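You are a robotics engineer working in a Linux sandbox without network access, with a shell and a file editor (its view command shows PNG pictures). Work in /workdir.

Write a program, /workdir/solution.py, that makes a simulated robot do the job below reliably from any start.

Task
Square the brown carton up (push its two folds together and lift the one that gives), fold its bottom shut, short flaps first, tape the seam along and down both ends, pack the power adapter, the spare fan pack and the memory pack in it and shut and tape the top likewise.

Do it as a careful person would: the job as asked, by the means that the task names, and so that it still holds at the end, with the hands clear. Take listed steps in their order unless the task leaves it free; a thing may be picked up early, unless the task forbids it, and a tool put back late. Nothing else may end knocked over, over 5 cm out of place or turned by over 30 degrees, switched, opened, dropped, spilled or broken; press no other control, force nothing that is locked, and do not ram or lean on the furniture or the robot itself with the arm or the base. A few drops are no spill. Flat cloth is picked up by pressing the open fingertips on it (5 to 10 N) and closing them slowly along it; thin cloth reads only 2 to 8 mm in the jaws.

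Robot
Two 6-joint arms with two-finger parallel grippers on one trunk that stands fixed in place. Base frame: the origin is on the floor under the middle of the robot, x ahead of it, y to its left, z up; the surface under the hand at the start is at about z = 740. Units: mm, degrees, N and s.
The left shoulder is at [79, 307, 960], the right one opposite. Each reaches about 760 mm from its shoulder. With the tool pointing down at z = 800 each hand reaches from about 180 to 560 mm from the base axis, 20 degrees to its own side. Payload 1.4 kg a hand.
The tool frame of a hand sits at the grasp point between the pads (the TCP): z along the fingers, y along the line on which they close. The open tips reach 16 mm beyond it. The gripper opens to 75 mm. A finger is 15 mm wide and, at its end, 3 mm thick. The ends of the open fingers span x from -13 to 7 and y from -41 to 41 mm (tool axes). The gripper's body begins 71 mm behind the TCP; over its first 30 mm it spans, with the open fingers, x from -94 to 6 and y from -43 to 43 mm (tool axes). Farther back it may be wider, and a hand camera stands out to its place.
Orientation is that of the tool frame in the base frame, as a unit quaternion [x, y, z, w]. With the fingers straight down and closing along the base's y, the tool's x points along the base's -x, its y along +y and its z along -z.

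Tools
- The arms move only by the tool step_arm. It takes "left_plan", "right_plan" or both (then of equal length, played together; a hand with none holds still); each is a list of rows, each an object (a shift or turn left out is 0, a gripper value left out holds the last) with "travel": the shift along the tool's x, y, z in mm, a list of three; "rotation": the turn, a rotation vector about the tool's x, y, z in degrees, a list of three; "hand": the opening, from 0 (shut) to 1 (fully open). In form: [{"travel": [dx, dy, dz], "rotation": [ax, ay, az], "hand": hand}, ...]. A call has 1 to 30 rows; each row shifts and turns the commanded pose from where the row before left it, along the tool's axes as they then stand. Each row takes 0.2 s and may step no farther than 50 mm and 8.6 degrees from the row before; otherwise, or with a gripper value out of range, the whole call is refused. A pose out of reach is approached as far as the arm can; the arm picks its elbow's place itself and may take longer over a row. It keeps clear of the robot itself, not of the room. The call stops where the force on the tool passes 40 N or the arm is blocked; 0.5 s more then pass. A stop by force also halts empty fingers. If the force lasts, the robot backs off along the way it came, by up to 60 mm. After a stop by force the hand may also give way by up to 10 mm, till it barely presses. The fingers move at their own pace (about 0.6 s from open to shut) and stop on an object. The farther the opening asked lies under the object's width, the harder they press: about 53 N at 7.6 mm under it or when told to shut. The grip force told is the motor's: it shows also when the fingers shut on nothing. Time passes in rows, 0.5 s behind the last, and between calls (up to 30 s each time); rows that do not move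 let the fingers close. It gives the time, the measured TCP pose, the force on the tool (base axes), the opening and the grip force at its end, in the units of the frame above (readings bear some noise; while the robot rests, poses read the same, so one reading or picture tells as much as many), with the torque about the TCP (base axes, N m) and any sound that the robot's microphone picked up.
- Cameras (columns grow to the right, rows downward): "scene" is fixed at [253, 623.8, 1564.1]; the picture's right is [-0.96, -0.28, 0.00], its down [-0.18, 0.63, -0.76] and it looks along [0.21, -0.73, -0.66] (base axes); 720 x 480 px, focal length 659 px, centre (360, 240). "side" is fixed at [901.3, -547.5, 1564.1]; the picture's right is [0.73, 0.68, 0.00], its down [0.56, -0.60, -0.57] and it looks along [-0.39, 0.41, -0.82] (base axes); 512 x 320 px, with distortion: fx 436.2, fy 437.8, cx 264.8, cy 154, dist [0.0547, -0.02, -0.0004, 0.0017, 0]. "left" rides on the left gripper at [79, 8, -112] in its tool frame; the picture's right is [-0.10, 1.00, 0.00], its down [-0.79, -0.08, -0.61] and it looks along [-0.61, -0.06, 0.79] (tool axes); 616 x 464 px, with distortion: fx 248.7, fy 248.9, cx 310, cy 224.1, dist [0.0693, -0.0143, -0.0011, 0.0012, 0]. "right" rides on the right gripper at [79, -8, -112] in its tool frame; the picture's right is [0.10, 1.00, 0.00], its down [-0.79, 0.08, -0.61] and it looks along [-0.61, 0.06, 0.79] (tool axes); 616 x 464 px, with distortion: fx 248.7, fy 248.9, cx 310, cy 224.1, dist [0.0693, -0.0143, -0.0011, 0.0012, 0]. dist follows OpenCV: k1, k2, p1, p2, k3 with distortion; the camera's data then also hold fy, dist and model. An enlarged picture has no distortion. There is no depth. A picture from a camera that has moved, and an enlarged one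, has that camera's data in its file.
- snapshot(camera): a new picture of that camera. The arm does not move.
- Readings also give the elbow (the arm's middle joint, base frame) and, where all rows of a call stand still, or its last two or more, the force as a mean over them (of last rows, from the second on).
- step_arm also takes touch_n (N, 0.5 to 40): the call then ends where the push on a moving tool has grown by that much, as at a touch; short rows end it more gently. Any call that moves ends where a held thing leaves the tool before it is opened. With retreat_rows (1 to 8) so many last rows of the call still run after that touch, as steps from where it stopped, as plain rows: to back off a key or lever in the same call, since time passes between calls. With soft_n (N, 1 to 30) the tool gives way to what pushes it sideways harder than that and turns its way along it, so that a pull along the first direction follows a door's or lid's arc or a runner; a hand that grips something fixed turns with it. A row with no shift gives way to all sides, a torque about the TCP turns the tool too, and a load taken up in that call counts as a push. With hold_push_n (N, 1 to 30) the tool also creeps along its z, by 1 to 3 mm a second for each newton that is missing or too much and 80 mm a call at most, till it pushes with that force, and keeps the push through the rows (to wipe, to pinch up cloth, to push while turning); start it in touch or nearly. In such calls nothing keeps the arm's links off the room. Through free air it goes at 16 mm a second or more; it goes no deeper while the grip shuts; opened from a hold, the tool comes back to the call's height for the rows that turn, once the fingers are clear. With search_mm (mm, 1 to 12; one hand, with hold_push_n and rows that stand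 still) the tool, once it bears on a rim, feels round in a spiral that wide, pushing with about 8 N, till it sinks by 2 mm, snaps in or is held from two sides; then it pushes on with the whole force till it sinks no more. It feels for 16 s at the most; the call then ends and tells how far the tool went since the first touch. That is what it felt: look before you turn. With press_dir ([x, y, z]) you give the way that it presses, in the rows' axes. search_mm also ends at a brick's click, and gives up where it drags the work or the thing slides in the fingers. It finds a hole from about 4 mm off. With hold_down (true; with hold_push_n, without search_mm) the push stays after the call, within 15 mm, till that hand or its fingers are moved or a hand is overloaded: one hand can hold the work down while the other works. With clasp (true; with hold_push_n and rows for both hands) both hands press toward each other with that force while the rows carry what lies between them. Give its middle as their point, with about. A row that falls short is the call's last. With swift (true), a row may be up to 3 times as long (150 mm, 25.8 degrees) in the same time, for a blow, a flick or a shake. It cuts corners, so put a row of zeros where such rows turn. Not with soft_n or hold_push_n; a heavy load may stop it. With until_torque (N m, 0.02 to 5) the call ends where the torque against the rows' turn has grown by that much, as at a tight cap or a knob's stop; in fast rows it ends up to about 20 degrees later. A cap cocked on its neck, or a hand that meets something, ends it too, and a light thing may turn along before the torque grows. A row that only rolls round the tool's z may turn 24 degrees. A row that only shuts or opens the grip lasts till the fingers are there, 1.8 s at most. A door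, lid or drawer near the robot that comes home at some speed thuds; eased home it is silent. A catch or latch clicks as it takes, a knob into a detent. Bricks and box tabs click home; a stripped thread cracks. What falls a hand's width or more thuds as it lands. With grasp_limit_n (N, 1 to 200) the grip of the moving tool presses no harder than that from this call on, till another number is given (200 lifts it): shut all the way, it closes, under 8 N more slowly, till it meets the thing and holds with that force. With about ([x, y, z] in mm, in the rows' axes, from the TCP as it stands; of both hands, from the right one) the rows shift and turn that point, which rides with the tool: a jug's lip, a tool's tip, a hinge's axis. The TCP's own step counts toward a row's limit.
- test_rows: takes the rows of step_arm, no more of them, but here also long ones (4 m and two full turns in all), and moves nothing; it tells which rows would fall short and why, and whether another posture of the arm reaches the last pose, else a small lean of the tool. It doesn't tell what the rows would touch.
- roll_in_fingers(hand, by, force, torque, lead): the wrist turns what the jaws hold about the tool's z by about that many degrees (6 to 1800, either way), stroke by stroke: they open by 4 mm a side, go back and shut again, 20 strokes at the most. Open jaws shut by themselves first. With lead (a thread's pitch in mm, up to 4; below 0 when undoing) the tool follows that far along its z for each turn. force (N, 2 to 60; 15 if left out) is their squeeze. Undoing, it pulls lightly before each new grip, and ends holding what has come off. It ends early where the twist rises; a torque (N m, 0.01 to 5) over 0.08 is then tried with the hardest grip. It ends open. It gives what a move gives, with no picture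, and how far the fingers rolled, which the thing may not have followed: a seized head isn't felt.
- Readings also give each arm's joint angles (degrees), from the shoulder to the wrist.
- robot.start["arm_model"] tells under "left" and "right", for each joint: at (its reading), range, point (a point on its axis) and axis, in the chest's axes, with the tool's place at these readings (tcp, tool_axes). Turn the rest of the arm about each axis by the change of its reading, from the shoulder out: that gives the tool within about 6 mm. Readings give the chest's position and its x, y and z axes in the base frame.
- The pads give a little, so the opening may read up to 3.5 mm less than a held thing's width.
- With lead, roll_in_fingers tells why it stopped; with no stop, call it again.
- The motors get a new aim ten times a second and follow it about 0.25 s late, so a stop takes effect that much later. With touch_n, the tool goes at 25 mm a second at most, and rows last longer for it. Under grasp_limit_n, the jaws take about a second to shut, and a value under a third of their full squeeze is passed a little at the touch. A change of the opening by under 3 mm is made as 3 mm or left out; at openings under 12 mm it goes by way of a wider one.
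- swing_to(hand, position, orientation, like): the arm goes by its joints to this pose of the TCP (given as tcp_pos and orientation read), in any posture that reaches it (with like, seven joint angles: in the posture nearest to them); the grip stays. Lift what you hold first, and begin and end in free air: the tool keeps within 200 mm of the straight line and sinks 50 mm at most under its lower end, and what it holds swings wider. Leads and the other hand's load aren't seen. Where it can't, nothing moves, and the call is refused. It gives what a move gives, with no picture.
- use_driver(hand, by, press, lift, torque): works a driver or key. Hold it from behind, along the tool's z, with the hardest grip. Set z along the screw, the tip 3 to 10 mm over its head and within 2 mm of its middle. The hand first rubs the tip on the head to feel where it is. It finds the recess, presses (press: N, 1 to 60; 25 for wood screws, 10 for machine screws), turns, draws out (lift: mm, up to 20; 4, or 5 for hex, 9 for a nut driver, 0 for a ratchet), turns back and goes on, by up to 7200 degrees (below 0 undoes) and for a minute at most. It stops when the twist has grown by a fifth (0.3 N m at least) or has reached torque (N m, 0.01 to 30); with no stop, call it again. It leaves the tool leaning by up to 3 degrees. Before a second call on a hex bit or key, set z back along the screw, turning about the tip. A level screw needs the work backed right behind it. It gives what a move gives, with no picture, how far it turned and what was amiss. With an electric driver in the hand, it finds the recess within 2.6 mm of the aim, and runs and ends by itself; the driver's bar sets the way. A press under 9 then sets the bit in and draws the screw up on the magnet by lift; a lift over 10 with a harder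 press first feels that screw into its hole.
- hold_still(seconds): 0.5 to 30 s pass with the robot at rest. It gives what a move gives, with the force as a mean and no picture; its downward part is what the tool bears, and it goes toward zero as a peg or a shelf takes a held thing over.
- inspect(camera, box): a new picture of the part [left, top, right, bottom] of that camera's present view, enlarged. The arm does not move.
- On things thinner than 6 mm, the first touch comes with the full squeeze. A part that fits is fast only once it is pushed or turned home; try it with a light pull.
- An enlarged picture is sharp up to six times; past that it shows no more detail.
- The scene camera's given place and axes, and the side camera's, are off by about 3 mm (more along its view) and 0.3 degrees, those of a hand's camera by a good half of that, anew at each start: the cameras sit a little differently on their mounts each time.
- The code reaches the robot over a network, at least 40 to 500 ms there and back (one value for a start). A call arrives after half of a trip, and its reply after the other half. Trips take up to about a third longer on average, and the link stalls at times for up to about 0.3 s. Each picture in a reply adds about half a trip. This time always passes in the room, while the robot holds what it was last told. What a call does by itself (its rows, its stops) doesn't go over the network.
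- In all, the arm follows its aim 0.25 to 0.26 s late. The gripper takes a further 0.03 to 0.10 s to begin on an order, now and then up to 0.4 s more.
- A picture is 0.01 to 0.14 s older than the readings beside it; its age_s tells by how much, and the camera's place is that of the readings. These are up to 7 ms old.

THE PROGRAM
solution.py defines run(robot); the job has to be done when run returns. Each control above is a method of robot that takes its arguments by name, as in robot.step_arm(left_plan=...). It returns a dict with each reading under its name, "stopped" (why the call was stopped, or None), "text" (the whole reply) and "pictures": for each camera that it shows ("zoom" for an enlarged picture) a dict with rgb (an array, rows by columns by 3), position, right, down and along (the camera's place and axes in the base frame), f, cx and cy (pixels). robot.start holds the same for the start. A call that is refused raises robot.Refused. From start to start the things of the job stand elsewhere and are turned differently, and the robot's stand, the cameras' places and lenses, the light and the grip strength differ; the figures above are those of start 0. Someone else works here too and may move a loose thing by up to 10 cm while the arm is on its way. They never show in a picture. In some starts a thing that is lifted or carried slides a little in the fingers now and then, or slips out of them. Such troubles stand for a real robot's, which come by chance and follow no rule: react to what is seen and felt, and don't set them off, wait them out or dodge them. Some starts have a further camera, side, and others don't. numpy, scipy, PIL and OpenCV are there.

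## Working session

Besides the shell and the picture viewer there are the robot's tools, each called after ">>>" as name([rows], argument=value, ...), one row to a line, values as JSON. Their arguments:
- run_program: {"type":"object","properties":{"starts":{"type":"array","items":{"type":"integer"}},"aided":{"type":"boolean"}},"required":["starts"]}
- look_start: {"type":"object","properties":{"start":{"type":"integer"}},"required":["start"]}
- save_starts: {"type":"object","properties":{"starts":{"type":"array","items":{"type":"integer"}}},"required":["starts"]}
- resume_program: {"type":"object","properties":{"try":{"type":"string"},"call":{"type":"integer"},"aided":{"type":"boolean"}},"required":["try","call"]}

Start 0 reads:
time: 0.0
left_tcp_pos: [293.0, 412.5, 958.8]
left_orientation: [-0.001, 1.0, 0.007, -0.002]
left_wrist_force: [0.2, 0.3, -0.3]
left_torque: [-0.01, 0.01, 0.0]
left_gripper_width: 75.0
left_grip_force: 0.1
left_joint angles: [-21.7, 5.9, 0.0, 103.2, 70.7, 90.8, -21.6]
left_elbow: [104.2, 317.0, 1222.9]
right_tcp_pos: [336.0, -292.5, 960.8]
right_orientation: [0.0, 1.0, 0.003, 0.005]
right_wrist_force: [0.2, 0.7, 0.5]
right_torque: [-0.01, 0.02, 0.02]
right_gripper_width: 75.0
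right_grip_force: 0.1
right_joint angles: [1.2, 10.0, 0.0, 97.9, 71.5, 89.8, 1.2]
right_elbow: [126.0, -299.1, 1219.9]
chest position: [0.1, 0.2, 960.3]
chest axes: [[1.0, 0.0, 0.0], [0.0, 1.0, 0.0], [0.0, 0.0, 1.0]]
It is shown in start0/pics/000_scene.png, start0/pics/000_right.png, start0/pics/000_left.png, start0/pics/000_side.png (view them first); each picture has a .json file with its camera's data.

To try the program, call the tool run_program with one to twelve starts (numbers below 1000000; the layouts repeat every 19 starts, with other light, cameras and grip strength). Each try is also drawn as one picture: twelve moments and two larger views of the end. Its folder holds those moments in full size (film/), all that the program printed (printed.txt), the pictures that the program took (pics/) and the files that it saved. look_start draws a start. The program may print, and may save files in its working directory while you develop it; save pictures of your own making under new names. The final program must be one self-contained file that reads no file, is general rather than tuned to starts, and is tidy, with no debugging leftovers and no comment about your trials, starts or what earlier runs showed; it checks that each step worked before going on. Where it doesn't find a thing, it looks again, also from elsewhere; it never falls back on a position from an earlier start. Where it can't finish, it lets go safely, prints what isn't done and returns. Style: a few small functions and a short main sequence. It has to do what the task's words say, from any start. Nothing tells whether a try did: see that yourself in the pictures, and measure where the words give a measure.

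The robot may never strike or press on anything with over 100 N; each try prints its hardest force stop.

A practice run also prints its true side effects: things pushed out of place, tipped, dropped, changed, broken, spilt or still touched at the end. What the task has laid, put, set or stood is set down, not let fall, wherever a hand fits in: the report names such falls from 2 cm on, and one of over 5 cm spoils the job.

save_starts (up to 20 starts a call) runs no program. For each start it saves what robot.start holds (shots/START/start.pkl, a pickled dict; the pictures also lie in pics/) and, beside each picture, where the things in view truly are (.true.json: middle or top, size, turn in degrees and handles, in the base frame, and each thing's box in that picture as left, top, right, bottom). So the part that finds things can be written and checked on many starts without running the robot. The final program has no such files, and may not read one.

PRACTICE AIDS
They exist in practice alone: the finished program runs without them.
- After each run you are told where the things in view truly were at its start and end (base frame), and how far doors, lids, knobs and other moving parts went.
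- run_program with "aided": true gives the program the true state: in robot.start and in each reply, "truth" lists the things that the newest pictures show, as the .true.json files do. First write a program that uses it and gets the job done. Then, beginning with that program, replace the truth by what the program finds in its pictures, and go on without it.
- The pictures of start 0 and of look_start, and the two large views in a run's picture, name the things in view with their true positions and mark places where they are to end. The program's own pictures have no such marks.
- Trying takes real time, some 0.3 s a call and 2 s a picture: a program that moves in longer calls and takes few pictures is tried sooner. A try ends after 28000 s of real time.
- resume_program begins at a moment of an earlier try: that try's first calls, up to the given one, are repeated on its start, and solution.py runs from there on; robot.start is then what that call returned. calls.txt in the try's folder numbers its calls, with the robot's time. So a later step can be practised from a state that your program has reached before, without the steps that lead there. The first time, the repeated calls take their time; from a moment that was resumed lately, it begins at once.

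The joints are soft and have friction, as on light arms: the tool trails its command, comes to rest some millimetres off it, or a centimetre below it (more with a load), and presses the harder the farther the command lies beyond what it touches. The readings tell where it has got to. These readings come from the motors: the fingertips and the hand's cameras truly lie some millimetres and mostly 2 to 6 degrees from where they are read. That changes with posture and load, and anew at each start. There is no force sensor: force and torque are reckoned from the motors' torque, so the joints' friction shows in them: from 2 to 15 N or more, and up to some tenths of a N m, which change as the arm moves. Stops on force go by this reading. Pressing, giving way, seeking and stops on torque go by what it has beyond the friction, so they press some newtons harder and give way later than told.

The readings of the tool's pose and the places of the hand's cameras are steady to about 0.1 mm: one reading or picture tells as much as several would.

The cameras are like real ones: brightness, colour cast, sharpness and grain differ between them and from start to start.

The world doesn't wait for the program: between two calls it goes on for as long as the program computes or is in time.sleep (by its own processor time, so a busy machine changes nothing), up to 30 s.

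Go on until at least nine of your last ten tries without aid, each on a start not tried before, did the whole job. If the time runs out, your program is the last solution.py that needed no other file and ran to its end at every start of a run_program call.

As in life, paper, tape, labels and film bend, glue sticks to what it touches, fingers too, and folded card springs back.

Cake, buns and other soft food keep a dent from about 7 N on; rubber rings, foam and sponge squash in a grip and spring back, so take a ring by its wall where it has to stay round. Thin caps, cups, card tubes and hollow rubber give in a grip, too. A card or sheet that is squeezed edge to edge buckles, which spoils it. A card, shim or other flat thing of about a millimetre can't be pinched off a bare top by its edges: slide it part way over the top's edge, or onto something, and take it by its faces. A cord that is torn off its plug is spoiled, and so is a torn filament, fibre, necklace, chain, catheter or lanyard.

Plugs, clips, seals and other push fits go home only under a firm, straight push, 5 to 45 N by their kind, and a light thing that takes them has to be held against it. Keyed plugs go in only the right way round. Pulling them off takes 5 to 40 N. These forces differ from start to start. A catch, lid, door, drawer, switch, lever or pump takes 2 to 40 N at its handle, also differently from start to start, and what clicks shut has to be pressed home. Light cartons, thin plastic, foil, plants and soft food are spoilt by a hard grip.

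```bash
cd /workdir; ls -laR . | head -60; cat start0/pics/*.json; nproc; free -g
```

```text
.:
total 16
drwxr-xr-x  4 agent agent 4096 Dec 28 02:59 .
drwxr-xr-x 22 root  root  4096 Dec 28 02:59 ..
drwxr-xr-x  2 agent agent 4096 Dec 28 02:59 pics
drwxr-xr-x  3 agent agent 4096 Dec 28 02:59 start0

./pics:
total 8
drwxr-xr-x 2 agent agent 4096 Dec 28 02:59 .
drwxr-xr-x 4 agent agent 4096 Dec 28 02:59 ..

./start0:
total 12
drwxr-xr-x 3 agent agent 4096 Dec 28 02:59 .
drwxr-xr-x 4 agent agent 4096 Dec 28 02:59 ..
drwxr-xr-x 2 agent agent 4096 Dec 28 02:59 pics

./start0/pics:
total 1688
drwxr-xr-x 2 agent agent   4096 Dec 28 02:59 .
drwxr-xr-x 3 agent agent   4096 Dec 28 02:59 ..
-rw-r--r-- 1 agent agent    276 Jan  1  1970 000_left.json
-rw-r--r-- 1 agent agent 446717 Jan  1  1970 000_left.png
-rw-r--r-- 1 agent agent    275 Jan  1  1970 000_right.json
-rw-r--r-- 1 agent agent 464764 Jan  1  1970 000_right.png
-rw-r--r-- 1 agent agent    197 Jan  1  1970 000_scene.json
-rw-r--r-- 1 agent agent 511447 Jan  1  1970 000_scene.png
-rw-r--r-- 1 agent agent    271 Jan  1  1970 000_side.json
-rw-r--r-- 1 agent agent 271700 Jan  1  1970 000_side.png
{"position": [214.6, 419.2, 1071.8], "right": [0.0961, 0.9953, 0.0129], "down": [0.7899, -0.0841, 0.6075], "along": [0.6058, -0.0482, -0.7942], "f": 248.7, "cx": 310.0, "cy": 224.1, "fy": 248.9, "dist": [0.0693, -0.0143, -0.0011, 0.0012, 0], "model": "radial", "age_s": 0.029}{"position": [256.5, -301.6, 1071.6], "right": [-0.0986, 0.9952, 0.0042], "down": [0.7814, 0.0748, 0.6195], "along": [0.6162, 0.0644, -0.785], "f": 248.7, "cx": 310.0, "cy": 224.1, "fy": 248.9, "dist": [0.0693, -0.0143, -0.0011, 0.0012, 0], "model": "radial", "age_s": 0.038}{"position": [253.0, 623.8, 1564.1], "right": [-0.9614, -0.2752, 0.0], "down": [-0.1803,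 0.6298, -0.7555], "along": [0.2079, -0.7264, -0.6551], "f": 659.4, "cx": 360.0, "cy": 240.0, "age_s": 0.095}{"position": [901.3, -547.5, 1564.1], "right": [0.7318, 0.6815, 0.0], "down": [0.5622, -0.6037, -0.5652], "along": [-0.3852, 0.4136, -0.825], "f": 436.2, "cx": 264.8, "cy": 154.0, "fy": 437.8, "dist": [0.0547, -0.02, -0.0004, 0.0017, 0], "model": "radial", "age_s": 0.11}2
               total        used        free      shared  buff/cache   available
Mem:               3           0           3           0           0           3
Swap:              0           0           0
```

View /workdir/start0/pics/000_scene.png

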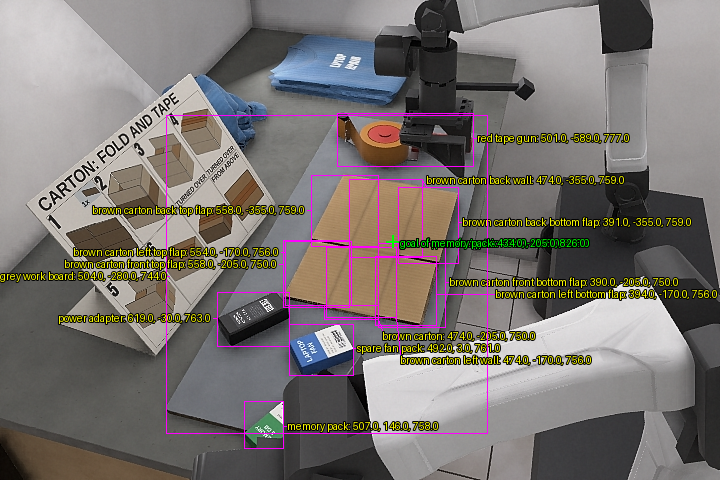

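View /workdir/start0/pics/000_right.png

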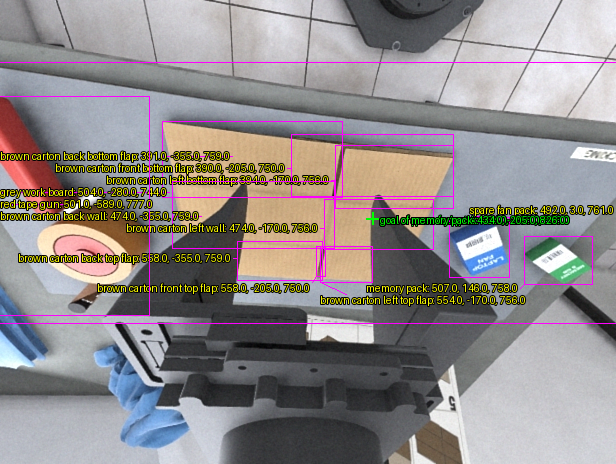

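View /workdir/start0/pics/000_left.png

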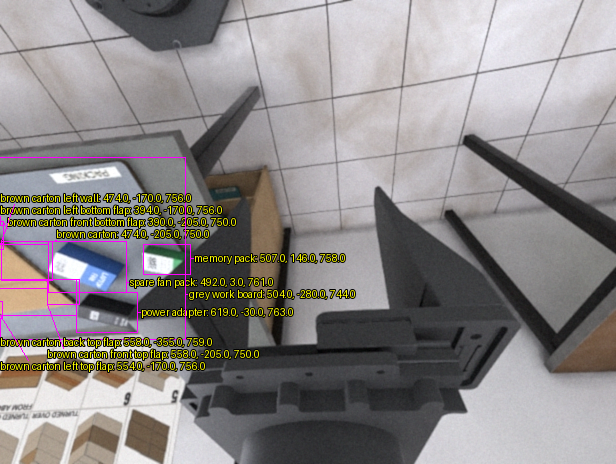

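View /workdir/start0/pics/000_side.png

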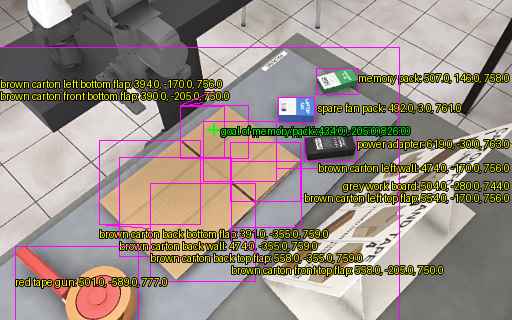

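>>> save_starts(starts=[0,1,2,3,4,5,6,7,8,9,10,11,12,13,14,15,16,17,18])

```text
shots/0: start.pkl, pics/000_scene.true.json, pics/000_right.true.json, pics/000_left.true.json, pics/000_side.true.json
shots/1: start.pkl, pics/000_scene.true.json, pics/000_right.true.json, pics/000_left.true.json, pics/000_side.true.json
shots/2: start.pkl, pics/000_scene.true.json, pics/000_right.true.json, pics/000_left.true.json, pics/000_side.true.json
shots/3: start.pkl, pics/000_scene.true.json, pics/000_right.true.json, pics/000_left.true.json, pics/000_side.true.json
shots/4: start.pkl, pics/000_scene.true.json, pics/000_right.true.json, pics/000_left.true.json, pics/000_side.true.json
shots/5: start.pkl, pics/000_scene.true.json, pics/000_right.true.json, pics/000_left.true.json, pics/000_side.true.json
shots/6: start.pkl, pics/000_scene.true.json, pics/000_right.true.json, pics/000_left.true.json, pics/000_side.true.json
shots/7: start.pkl, pics/000_scene.true.json, pics/000_right.true.json, pics/000_left.true.json, pics/000_side.true.json
shots/8: start.pkl, pics/000_scene.true.json, pics/000_right.true.json, pics/000_left.true.json, pics/000_side.true.json
shots/9: start.pkl, pics/000_scene.true.json, pics/000_right.true.json, pics/000_left.true.json, pics/000_side.true.json
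shots/10: start.pkl, pics/000_scene.true.json, pics/000_right.true.json, pics/000_left.true.json, pics/000_side.true.json
shots/11: start.pkl, pics/000_scene.true.json, pics/000_right.true.json, pics/000_left.true.json, pics/000_side.true.json
shots/12: start.pkl, pics/000_scene.true.json, pics/000_right.true.json, pics/000_left.true.json, pics/000_side.true.json
shots/13: start.pkl, pics/000_scene.true.json, pics/000_right.true.json, pics/000_left.true.json, pics/000_side.true.json
shots/14: start.pkl, pics/000_scene.true.json, pics/000_right.true.json, pics/000_left.true.json, pics/000_side.true.json
shots/15: start.pkl, pics/000_scene.true.json, pics/000_right.true.json, pics/000_left.true.json, pics/000_side.true.json
shots/16: start.pkl, pics/000_scene.true.json, pics/000_right.true.json, pics/000_left.true.json, pics/000_side.true.json
shots/17: start.pkl, pics/000_scene.true.json, pics/000_right.true.json, pics/000_left.true.json, pics/000_side.true.json
shots/18: start.pkl, pics/000_scene.true.json, pics/000_right.true.json, pics/000_left.true.json, pics/000_side.true.json
```

```bash
cd /workdir; ls -R shots/0; cat shots/0/pics/000_scene.true.json; echo; python3 -c "
import pickle
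d=pickle.load(open('shots/0/start.pkl','rb'))
for k,v in d.items():
    if k=='pictures':
        for c,p in v.items(): print(c,{a:(b.shape if a=='rgb' else b) for a,b in p.items()})
    else: print(k,':',v)
"
```

```text
shots/0:
pics
start.pkl

shots/0/pics:
000_left.json
000_left.png
000_left.true.json
000_right.json
000_right.png
000_right.true.json
000_scene.json
000_scene.png
000_scene.true.json
000_side.json
000_side.png
000_side.true.json
{"time_s": 0.0, "things": [{"name": "brown carton", "centre": [474.0, -205.0, 750.0], "size": [220.0, 91.0, 4.0], "yaw": -90.0, "tilt": 0, "foot_top_z": [748.0, 751.0], "box": [324, 305, 378, 319]}, {"name": "power adapter", "centre": [619.0, -30.0, 763.0], "size": [46.0, 108.0, 30.0], "yaw": -39.0, "tilt": 0, "foot_top_z": [748.0, 778.0], "box": [217, 292, 289, 346]}, {"name": "brown carton inside", "top": [434.0, -205.0, 826.0], "size": [208.0, 138.0], "yaw": -90.0}, {"name": "spare fan pack", "centre": [492.0, 3.0, 761.0], "size": [56.0, 85.0, 26.0], "yaw": -49.0, "tilt": 0, "foot_top_z": [748.0, 774.0], "box": [289, 324, 353, 375]}, {"name": "memory pack", "centre": [507.0, 146.0, 758.0], "size": [44.0, 92.0, 20.0], "yaw": -27.0, "tilt": 0, "foot_top_z": [748.0, 768.0], "box": [244, 401, 283, 448]}, {"name": "brown carton back bottom flap", "centre": [391.0, -355.0, 759.0], "handles": [[361.0, -391.0, 759.0]], "moves": "turns", "axis": [0.0, -1.0, 0.0], "pivot": [429.0, -355.0, 759.0], "now": 0.0, "shut_open": [90.0, 0.0], "box": [398, 187, 458, 263]}, {"name": "brown carton front bottom flap", "centre": [390.0, -205.0, 750.0], "handles": [[360.0, -170.0, 750.0]], "moves": "turns", "axis": [0.0, 1.0, 0.0], "pivot": [428.0, -205.0, 750.0], "now": 0.0, "shut_open": [90.0, 0.0], "box": [378, 243, 445, 327]}, {"name": "brown carton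 left bottom flap", "centre": [394.0, -170.0, 756.0], "handles": [[364.0, -194.0, 757.0]], "moves": "turns", "axis": [0.0, -1.0, 0.03], "pivot": [432.0, -170.0, 756.0], "now": 0.0, "shut_open": [90.0, 0.0], "box": [375, 256, 436, 325]}, {"name": "brown carton back wall", "centre": [474.0, -355.0, 759.0], "moves": "turns", "axis": [-1.0, 0.0, 0.0], "pivot": [475.0, -465.0, 757.0], "now": 178.0, "shut_open": [90.0, 0.0], "box": [349, 179, 422, 257]}, {"name": "grey work board", "centre": [504.0, -280.0, 744.0], "size": [880.0, 360.0, 8.0], "yaw": -90.0, "tilt": 0, "foot_top_z": [740.0, 748.0], "box": [166, 115, 487, 433]}, {"name": "brown carton left wall", "centre": [474.0, -170.0, 756.0], "moves": "turns", "axis": [-1.0, 0.0, 0.0], "pivot": [474.0, -245.0, 757.0], "now": 2.0, "shut_open": [90.0, 0.0], "box": [326, 247, 396, 317]}, {"name": "brown carton back top flap", "centre": [558.0, -355.0, 759.0], "handles": [[588.0, -355.0, 759.0]], "moves": "turns", "axis": [0.0, 1.0, 0.0], "pivot": [520.0, -355.0, 759.0], "now": 0.0, "shut_open": [90.0, 0.0], "box": [311, 175, 378, 246]}, {"name": "brown carton front top flap", "centre": [558.0, -205.0, 750.0], "handles": [[587.0, -205.0, 750.0]], "moves": "turns", "axis": [0.0, -1.0, 0.0], "pivot": [520.0, -205.0, 750.0], "now": 0.0, "shut_open": [90.0, 0.0], "box": [283, 240, 349, 307]}, {"name": "brown carton left top flap", "centre": [554.0, -170.0, 756.0], "handles": [[583.0, -170.0, 756.0]], "moves": "turns", "axis": [0.0, 1.0, -0.03], "pivot": [515.0, -170.0, 756.0], "now": 0.0, "shut_open": [90.0, 0.0], "box": [285, 241, 351, 305]}, {"name": "red tape gun", "centre": [501.0, -589.0, 777.0], "size": [307.0, 125.0, 58.0], "yaw": 6.0, "tilt": 0, "foot_top_z": [748.0, 806.0], "handles": [[410.0, -616.0, 777.0]], "box": [337,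 113, 473, 166]}]}
stopped : None
text : time: 0.0
left_tcp_pos: [293.0, 412.5, 958.8]
left_orientation: [-0.001, 1.0, 0.007, -0.002]
left_wrist_force: [0.2, 0.3, -0.3]
left_torque: [-0.01, 0.01, 0.0]
left_gripper_width: 75.0
left_grip_force: 0.1
left_joint angles: [-21.7, 5.9, 0.0, 103.2, 70.7, 90.8, -21.6]
left_elbow: [104.2, 317.0, 1222.9]
right_tcp_pos: [336.0, -292.5, 960.8]
right_orientation: [0.0, 1.0, 0.003, 0.005]
right_wrist_force: [0.2, 0.7, 0.5]
right_torque: [-0.01, 0.02, 0.02]
right_gripper_width: 75.0
right_grip_force: 0.1
right_joint angles: [1.2, 10.0, 0.0, 97.9, 71.5, 89.8, 1.2]
right_elbow: [126.0, -299.1, 1219.9]
chest position: [0.1, 0.2, 960.3]
chest axes: [[1.0, 0.0, 0.0], [0.0, 1.0, 0.0], [0.0, 0.0, 1.0]]
time : 0.0
left_tcp_pos : [293.0, 412.5, 958.8]
left_orientation : [-0.001, 1.0, 0.007, -0.002]
left_wrist_force : [0.2, 0.3, -0.3]
left_torque : [-0.01, 0.01, 0.0]
left_gripper_width : 75.0
left_grip_force : 0.1
left_joint angles : [-21.7, 5.9, 0.0, 103.2, 70.7, 90.8, -21.6]
left_elbow : [104.2, 317.0, 1222.9]
right_tcp_pos : [336.0, -292.5, 960.8]
right_orientation : [0.0, 1.0, 0.003, 0.005]
right_wrist_force : [0.2, 0.7, 0.5]
right_torque : [-0.01, 0.02, 0.02]
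right_gripper_width : 75.0
right_grip_force : 0.1
right_joint angles : [1.2, 10.0, 0.0, 97.9, 71.5, 89.8, 1.2]
right_elbow : [126.0, -299.1, 1219.9]
chest position : [0.1, 0.2, 960.3]
chest axes : [[1.0, 0.0, 0.0], [0.0, 1.0, 0.0], [0.0, 0.0, 1.0]]
scene {'position': array([ 253. ,  623.8, 1564.1]), 'right': array([-0.9614, -0.2752,  0.    ]), 'down': array([-0.1803,  0.6298, -0.7555]), 'along': array([ 0.2079, -0.7264, -0.6551]), 'f': 659.4, 'cx': 360.0, 'cy': 240.0, 'age_s': 0.095, 'rgb': (480, 720, 3)}
right {'position': array([ 256.5, -301.6, 1071.6]), 'right': array([-0.0986,  0.9952,  0.0042]), 'down': array([0.7814, 0.0748, 0.6195]), 'along': array([ 0.6162,  0.0644, -0.785 ]), 'f': 248.7, 'cx': 310.0, 'cy': 224.1, 'fy': 248.9, 'dist': array([ 0.0693, -0.0143, -0.0011,  0.0012,  0.    ]), 'model': 'radial', 'age_s': 0.038, 'rgb': (464, 616, 3)}
left {'position': array([ 214.6,  419.2, 1071.8]), 'right': array([0.0961, 0.9953, 0.0129]), 'down': array([ 0.7899, -0.0841,  0.6075]), 'along': array([ 0.6058, -0.0482, -0.7942]), 'f': 248.7, 'cx': 310.0, 'cy': 224.1, 'fy': 248.9, 'dist': array([ 0.0693, -0.0143, -0.0011,  0.0012,  0.    ]), 'model': 'radial', 'age_s': 0.029, 'rgb': (464, 616, 3)}
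side {'position': array([ 901.3, -547.5, 1564.1]), 'right': array([0.7318, 0.6815, 0.    ]), 'down': array([ 0.5622, -0.6037, -0.5652]), 'along': array([-0.3852,  0.4136, -0.825 ]), 'f': 436.2, 'cx': 264.8, 'cy': 154.0, 'fy': 437.8, 'dist': array([ 0.0547, -0.02  , -0.0004,  0.0017,  0.    ]), 'model': 'radial', 'age_s': 0.11, 'rgb': (320, 512, 3)}
arm_model : {'left': {'at': [-21.69, 5.92, 0.01, 103.24, 70.69, 90.77, -21.6], 'range': [[-148.0, 173.0], [-88.0, 118.0], [0.0, 0.0], [2.0, 175.0], [-88.0, 88.0], [2.0, 178.0], [-118.0, 118.0]], 'point': [[60.0, 300.0, -40.9], [78.6, 307.4, 0.0], [78.6, 307.4, 0.0], [103.9, 317.4, 262.6], [337.2, 410.3, 238.8], [374.1, 424.9, 164.9], [337.3, 410.8, 129.5]], 'axis': [[0.0, 0.0, -1.0], [-0.3696, 0.9292, 0.0], [0.0, 0.0, 0.0], [-0.3696, 0.9292, 0.0], [-0.3696, 0.9292, 0.0], [0.9292, 0.3696, 0.0024], [0.0027, -0.0133, 0.9999]], 'slides': [False, False, False, False, False, False, False], 'tcp': [293.0, 412.5, -1.3], 'tool_axes': [[-1.0, -0.0016, 0.0027], [-0.0015, 0.9999, 0.0133], [-0.0027, 0.0133, -0.9999]]}, 'right': {'at': [1.22, 10.04, 0.0, 97.87, 71.47, 89.76, 1.18], 'range': [[-148.0, 173.0], [-88.0, 118.0], [0.0, 0.0], [2.0, 175.0], [-88.0, 88.0], [2.0, 178.0], [-118.0, 118.0]], 'point': [[60.0, -300.0, -40.9], [80.0, -299.5, 0.0], [80.0, -299.5, 0.0], [126.0, -298.6, 260.0], [377.6, -293.2, 241.7], [417.8, -292.4, 168.1], [378.7, -293.0, 132.4]], 'axis': [[0.0, 0.0, 1.0], [-0.0213, 0.9998, 0.0], [0.0, 0.0, 0.0], [-0.0213, 0.9998, 0.0], [-0.0213, 0.9998, 0.0], [-0.9997, -0.0213, -0.0107], [0.0106, 0.0045, -0.9999]], 'slides': [False, False, False, False, False, False, False], 'tcp': [336.1, -292.5, 0.9], 'tool_axes': [[-0.9999, -0.0007, -0.0106], [-0.0008, 1.0, 0.0044], [0.0106, 0.0045, -0.9999]]}}
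```

```bash
cd /workdir; mkdir -p v; cat > tools_view.py <<'E'
import sys,glob,json
from PIL import Image
def montage(files,cols,out,scale=1.0):
    ims=[Image.open(f).convert('RGB') for f in files]
    w=int(max(i.width for i in ims)*scale);h=int(max(i.height for i in ims)*scale)
    M=Image.new('RGB',(w*cols,h*((len(ims)+cols-1)//cols)))
    for k,i in enumerate(ims): M.paste(i.resize((int(i.width*scale),int(i.height*scale)),Image.LANCZOS),((k%cols)*w,(k//cols)*h))
    M.save(out)
if __name__=='__main__':
    montage(sys.argv[4:],int(sys.argv[2]),sys.argv[1],float(sys.argv[3]))
E
python3 tools_view.py v/a.png 3 0.9 shots/{0,1,2,3,4,5,6,7,8}/pics/000_scene.png
python3 tools_view.py v/b.png 3 0.9 shots/{9,10,11,12,13,14,15,16,17,18}/pics/000_scene.png
python3 - <<'E'
import json,pickle,glob
for s in range(19):
    T={}
    for f in glob.glob(f'shots/{s}/pics/*.true.json'):
        for t in json.load(open(f))['things']: T[t['name']]=t
    d=pickle.load(open(f'shots/{s}/start.pkl','rb'))
    print(s,list(d['pictures']), d['pictures']['scene']['position'], d['left_tcp_pos'],d['right_tcp_pos'],d['chest position'])
    for n in ['brown carton','brown carton inside','grey work board','red tape gun','power adapter','spare fan pack','memory pack']:
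        t=T.get(n)
        if t: print('   ',n,t.get('centre',t.get('top')),t.get('size'),t.get('yaw'),t.get('handles',''))
    print('   ',[n for n in T if 'carton' not in n and n not in ['grey work board','red tape gun','power adapter','spare fan pack','memory pack']])
E
```

```text
0 ['scene', 'right', 'left', 'side'] [ 253.   623.8 1564.1] [293.0, 412.5, 958.8] [336.0, -292.5, 960.8] [0.1, 0.2, 960.3]
    brown carton [474.0, -205.0, 750.0] [220.0, 91.0, 4.0] -90.0 
    brown carton inside [434.0, -205.0, 826.0] [208.0, 138.0] -90.0 
    grey work board [504.0, -280.0, 744.0] [880.0, 360.0, 8.0] -90.0 
    red tape gun [501.0, -589.0, 777.0] [307.0, 125.0, 58.0] 6.0 [[410.0, -616.0, 777.0]]
    power adapter [619.0, -30.0, 763.0] [46.0, 108.0, 30.0] -39.0 
    spare fan pack [492.0, 3.0, 761.0] [56.0, 85.0, 26.0] -49.0 
    memory pack [507.0, 146.0, 758.0] [44.0, 92.0, 20.0] -27.0 
    []
1 ['scene', 'right', 'left', 'side'] [  26.1 -649.2 1342.9] [355.7, 173.8, 960.9] [301.1, -145.1, 961.1] [-0.1, 0.0, 960.2]
    brown carton [430.0, -105.0, 750.0] [220.0, 91.0, 4.0] -90.0 
    brown carton inside [390.0, -105.0, 826.0] [208.0, 138.0] -90.0 
    grey work board [460.0, -180.0, 744.0] [880.0, 360.0, 8.0] -90.0 
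    power adapter [510.0, 75.0, 763.0] [46.0, 108.0, 30.0] 26.0 
    spare fan pack [349.0, 150.0, 761.0] [56.0, 85.0, 26.0] 178.0 
    memory pack [450.0, 245.0, 758.0] [44.0, 92.0, 20.0] 96.0 
    []
2 ['scene', 'right', 'left', 'side'] [ 112.3 -676.9 1365.1] [246.7, 481.2, 959.0] [312.5, -115.4, 960.9] [-0.0, 0.0, 960.2]
    brown carton [330.0, -55.0, 750.0] [220.0, 91.0, 4.0] -90.0 
    brown carton inside [290.0, -55.0, 826.0] [208.0, 138.0] -90.0 
    grey work board [360.0, -130.0, 744.0] [880.0, 360.0, 8.0] -90.0 
    power adapter [452.0, 132.0, 763.0] [46.0, 108.0, 30.0] -87.0 
    spare fan pack [217.0, 118.0, 761.0] [56.0, 85.0, 26.0] -120.0 
    memory pack [444.0, 279.0, 758.0] [44.0, 92.0, 20.0] 72.0 
    []
3 ['scene', 'right', 'left', 'side'] [ 273.  -446.6 1601.4] [296.9, 152.2, 1027.7] [258.2, -87.0, 993.6] [0.1, 0.0, 960.1]
    brown carton [475.0, -74.0, 750.0] [220.0, 91.0, 4.0] -90.0 
    brown carton inside [436.0, -74.0, 826.0] [208.0, 138.0] -90.0 
    grey work board [506.0, -149.0, 744.0] [880.0, 360.0, 8.0] -90.0 
    power adapter [617.0, 122.0, 763.0] [46.0, 108.0, 30.0] -73.0 
    spare fan pack [390.0, 85.0, 761.0] [56.0, 85.0, 26.0] 96.0 
    memory pack [596.0, 264.0, 758.0] [44.0, 92.0, 20.0] 158.0 
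    []
4 ['scene', 'right', 'left', 'side'] [ 341.7 -712.  1404.5] [308.4, 128.9, 961.0] [295.7, -155.3, 996.9] [-0.0, -0.2, 960.0]
    brown carton [430.0, -105.0, 750.0] [220.0, 91.0, 4.0] -90.0 
    brown carton inside [390.0, -105.0, 826.0] [208.0, 138.0] -90.0 
    grey work board [460.0, -180.0, 744.0] [880.0, 360.0, 8.0] -90.0 
    power adapter [544.0, 69.0, 763.0] [46.0, 108.0, 30.0] -1.0 
    spare fan pack [401.0, 140.0, 761.0] [56.0, 85.0, 26.0] 161.0 
    memory pack [487.0, 242.0, 758.0] [44.0, 92.0, 20.0] -82.0 
    []
5 ['scene', 'right', 'left', 'side'] [ 425.4 -636.3 1503.2] [313.3, 117.4, 960.5] [302.8, -142.8, 960.8] [0.0, -0.1, 960.0]
    brown carton [468.0, -107.0, 750.0] [220.0, 91.0, 4.0] -90.0 
    brown carton inside [429.0, -107.0, 826.0] [208.0, 138.0] -90.0 
    grey work board [499.0, -182.0, 744.0] [880.0, 360.0, 8.0] -90.0 
    power adapter [589.0, 81.0, 763.0] [46.0, 108.0, 30.0] -87.0 
    spare fan pack [471.0, 53.0, 761.0] [56.0, 85.0, 26.0] -75.0 
    memory pack [544.0, 207.0, 758.0] [44.0, 92.0, 20.0] 148.0 
    []
6 ['scene', 'right', 'left', 'side'] [ -150.7 -1030.8  1610.3] [309.7, 368.4, 959.2] [279.5, -321.6, 1025.3] [0.1, 0.1, 960.0]
    brown carton [380.0, -255.0, 750.0] [220.0, 91.0, 4.0] -90.0 
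    brown carton inside [340.0, -255.0, 826.0] [208.0, 138.0] -90.0 
    grey work board [410.0, -330.0, 744.0] [880.0, 360.0, 8.0] -90.0 
    power adapter [502.0, -68.0, 763.0] [46.0, 108.0, 30.0] -87.0 
    spare fan pack [301.0, -81.0, 761.0] [56.0, 85.0, 26.0] 83.0 
    memory pack [468.0, 81.0, 758.0] [44.0, 92.0, 20.0] -47.0 
    []
7 ['scene', 'right', 'left', 'side'] [ 106.8 -689.  1359.3] [301.2, 144.9, 962.3] [312.9, -112.2, 961.4] [0.0, 0.0, 960.1]
    brown carton [391.0, -60.0, 750.0] [220.0, 91.0, 4.0] -105.0 
    brown carton inside [352.0, -50.0, 826.0] [208.0, 138.0] -105.0 
    grey work board [402.0, -121.0, 744.0] [880.0, 360.0, 8.0] -90.0 
    power adapter [506.0, 168.0, 763.0] [46.0, 108.0, 30.0] -148.0 
    spare fan pack [297.0, 154.0, 761.0] [56.0, 85.0, 26.0] 53.0 
    memory pack [388.0, 223.0, 758.0] [44.0, 92.0, 20.0] -179.0 
    []
8 ['scene', 'right', 'left', 'side'] [-219.2 -873.5 1753.1] [311.2, 360.5, 957.0] [253.1, -300.8, 1014.1] [-0.0, 0.2, 960.1]
    brown carton inside [340.0, -255.0, 826.0] [208.0, 138.0] -90.0 
    grey work board [410.0, -330.0, 744.0] [880.0, 360.0, 8.0] -90.0 
    power adapter [502.0, -68.0, 763.0] [46.0, 108.0, 30.0] -87.0 
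    spare fan pack [357.0, -94.0, 761.0] [56.0, 85.0, 26.0] 87.0 
    memory pack [350.0, 10.0, 758.0] [44.0, 92.0, 20.0] 171.0 
    []
9 ['scene', 'right', 'left', 'side'] [ 374.7 -783.2 1419.4] [265.6, 61.6, 961.1] [290.8, -164.0, 987.7] [-0.1, -0.0, 960.0]
    brown carton [526.0, -183.0, 750.0] [220.0, 91.0, 4.0] -90.0 
    brown carton inside [486.0, -183.0, 826.0] [208.0, 138.0] -90.0 
    grey work board [556.0, -258.0, 744.0] [880.0, 360.0, 8.0] -90.0 
    power adapter [690.0, -16.0, 763.0] [46.0, 108.0, 30.0] -9.0 
    spare fan pack [429.0, -16.0, 761.0] [56.0, 85.0, 26.0] -115.0 
    memory pack [677.0, 125.0, 758.0] [44.0, 92.0, 20.0] -95.0 
    []
10 ['scene', 'right', 'left', 'side'] [ 111.9  466.1 1638.7] [299.2, 399.7, 959.4] [285.3, -272.4, 980.7] [-0.2, 0.1, 960.0]
    brown carton [430.0, -205.0, 750.0] [220.0, 91.0, 4.0] -90.0 
    brown carton inside [390.0, -205.0, 826.0] [208.0, 138.0] -90.0 
    grey work board [460.0, -280.0, 744.0] [880.0, 360.0, 8.0] -90.0 
    power adapter [500.0, -30.0, 763.0] [46.0, 108.0, 30.0] -175.0 
    spare fan pack [318.0, -42.0, 761.0] [56.0, 85.0, 26.0] -43.0 
    memory pack [596.0, 96.0, 758.0] [44.0, 92.0, 20.0] -84.0 
    []
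11 ['scene', 'right', 'left', 'side'] [ 927.   434.8 1390.6] [350.6, 180.8, 961.9] [306.4, -131.3, 995.8] [0.1, -0.1, 960.0]
    brown carton [426.0, -93.0, 750.0] [220.0, 91.0, 4.0] -99.0 
    brown carton inside [387.0, -87.0, 826.0] [208.0, 138.0] -99.0 
    grey work board [460.0, -180.0, 744.0] [880.0, 360.0, 8.0] -90.0 
    power adapter [552.0, 82.0, 763.0] [46.0, 108.0, 30.0] -87.0 
    spare fan pack [316.0, 104.0, 761.0] [56.0, 85.0, 26.0] 111.0 
    memory pack [534.0, 178.0, 758.0] [44.0, 92.0, 20.0] -30.0 
    []
12 ['scene', 'right', 'left', 'side'] [ 274.3 -609.3 1582.5] [317.3, 103.9, 962.5] [306.6, -244.5, 1026.7] [-0.0, 0.1, 959.9]
    brown carton [420.0, -173.0, 750.0] [220.0, 91.0, 4.0] -90.0 
    brown carton inside [380.0, -173.0, 826.0] [208.0, 138.0] -90.0 
    grey work board [449.0, -248.0, 744.0] [880.0, 360.0, 8.0] -90.0 
    power adapter [542.0, 14.0, 763.0] [46.0, 108.0, 30.0] -87.0 
    spare fan pack [433.0, 142.0, 761.0] [56.0, 85.0, 26.0] 56.0 
    memory pack [590.0, 101.0, 758.0] [44.0, 92.0, 20.0] -62.0 
    []
13 ['scene', 'right', 'left', 'side'] [ 466.1 -687.4 1465.9] [302.6, 140.5, 960.9] [307.2, -129.6, 1000.4] [-0.0, -0.3, 960.0]
    brown carton [468.0, -108.0, 750.0] [220.0, 91.0, 4.0] -90.0 
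    brown carton inside [428.0, -108.0, 826.0] [208.0, 138.0] -90.0 
    grey work board [497.0, -183.0, 744.0] [880.0, 360.0, 8.0] -90.0 
    power adapter [545.0, 80.0, 763.0] [46.0, 108.0, 30.0] 82.0 
    spare fan pack [398.0, 91.0, 761.0] [56.0, 85.0, 26.0] -164.0 
    memory pack [461.0, 189.0, 758.0] [44.0, 92.0, 20.0] 108.0 
    []
14 ['scene', 'right', 'left', 'side'] [  65.   441.5 1625.8] [284.3, 428.6, 959.5] [352.2, -180.7, 960.7] [0.1, 0.2, 960.1]
    brown carton [480.0, -155.0, 750.0] [220.0, 91.0, 4.0] -90.0 
    brown carton inside [440.0, -155.0, 826.0] [208.0, 138.0] -90.0 
    grey work board [510.0, -230.0, 744.0] [880.0, 360.0, 8.0] -90.0 
    power adapter [550.0, 10.0, 763.0] [46.0, 108.0, 30.0] 119.0 
    spare fan pack [359.0, 22.0, 761.0] [56.0, 85.0, 26.0] 127.0 
    memory pack [514.0, 159.0, 758.0] [44.0, 92.0, 20.0] -58.0 
    []
15 ['scene', 'right', 'left', 'side'] [ 211.2 -754.9 1369.4] [275.6, 448.3, 959.5] [364.8, -224.6, 960.4] [0.0, -0.1, 960.0]
    brown carton [375.0, -129.0, 750.0] [220.0, 91.0, 4.0] -90.0 
    brown carton inside [335.0, -129.0, 826.0] [208.0, 138.0] -90.0 
    grey work board [405.0, -204.0, 744.0] [880.0, 360.0, 8.0] -90.0 
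    power adapter [526.0, 106.0, 763.0] [46.0, 108.0, 30.0] -71.0 
    spare fan pack [302.0, 67.0, 761.0] [56.0, 85.0, 26.0] -155.0 
    memory pack [420.0, 240.0, 757.0] [44.0, 92.0, 20.0] -104.0 
    []
16 ['scene', 'right', 'left', 'side'] [ 111.4 -922.  1706.9] [271.4, 447.2, 996.2] [337.8, -203.8, 961.8] [0.1, 0.0, 960.0]
    brown carton [529.0, -128.0, 750.0] [220.0, 91.0, 4.0] -95.0 
    brown carton inside [490.0, -125.0, 826.0] [208.0, 138.0] -95.0 
    grey work board [554.0, -230.0, 744.0] [880.0, 360.0, 8.0] -89.0 
    power adapter [643.0, 33.0, 763.0] [46.0, 108.0, 30.0] -86.0 
    spare fan pack [667.0, 137.0, 761.0] [56.0, 85.0, 26.0] 150.0 
    memory pack [549.0, 171.0, 758.0] [44.0, 92.0, 20.0] -50.0 
    []
17 ['scene', 'right', 'left', 'side'] [ 167.  -775.7 1361.9] [289.0, 424.7, 1001.0] [338.4, -203.7, 960.8] [0.1, -0.1, 960.0]
    brown carton [380.0, -155.0, 750.0] [220.0, 91.0, 4.0] -90.0 
    brown carton inside [340.0, -155.0, 826.0] [208.0, 138.0] -90.0 
    grey work board [410.0, -230.0, 744.0] [880.0, 360.0, 8.0] -90.0 
    power adapter [521.0, 80.0, 763.0] [46.0, 108.0, 30.0] 72.0 
    spare fan pack [333.0, 8.0, 761.0] [56.0, 85.0, 26.0] -106.0 
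    memory pack [347.0, 149.0, 758.0] [44.0, 92.0, 20.0] 93.0 
    []
18 ['scene', 'right', 'left', 'side'] [ 285.  -696.9 1422.6] [307.5, 129.6, 983.6] [314.4, -110.3, 960.7] [0.1, -0.0, 959.9]
    brown carton [430.0, -105.0, 750.0] [220.0, 91.0, 4.0] -90.0 
    brown carton inside [390.0, -105.0, 826.0] [208.0, 138.0] -90.0 
    grey work board [460.0, -180.0, 744.0] [880.0, 360.0, 8.0] -90.0 
    power adapter [605.0, 129.0, 763.0] [46.0, 108.0, 30.0] -88.0 
    spare fan pack [354.0, 84.0, 761.0] [56.0, 85.0, 26.0] -59.0 
    memory pack [545.0, 238.0, 758.0] [44.0, 92.0, 20.0] -17.0 
    []
```

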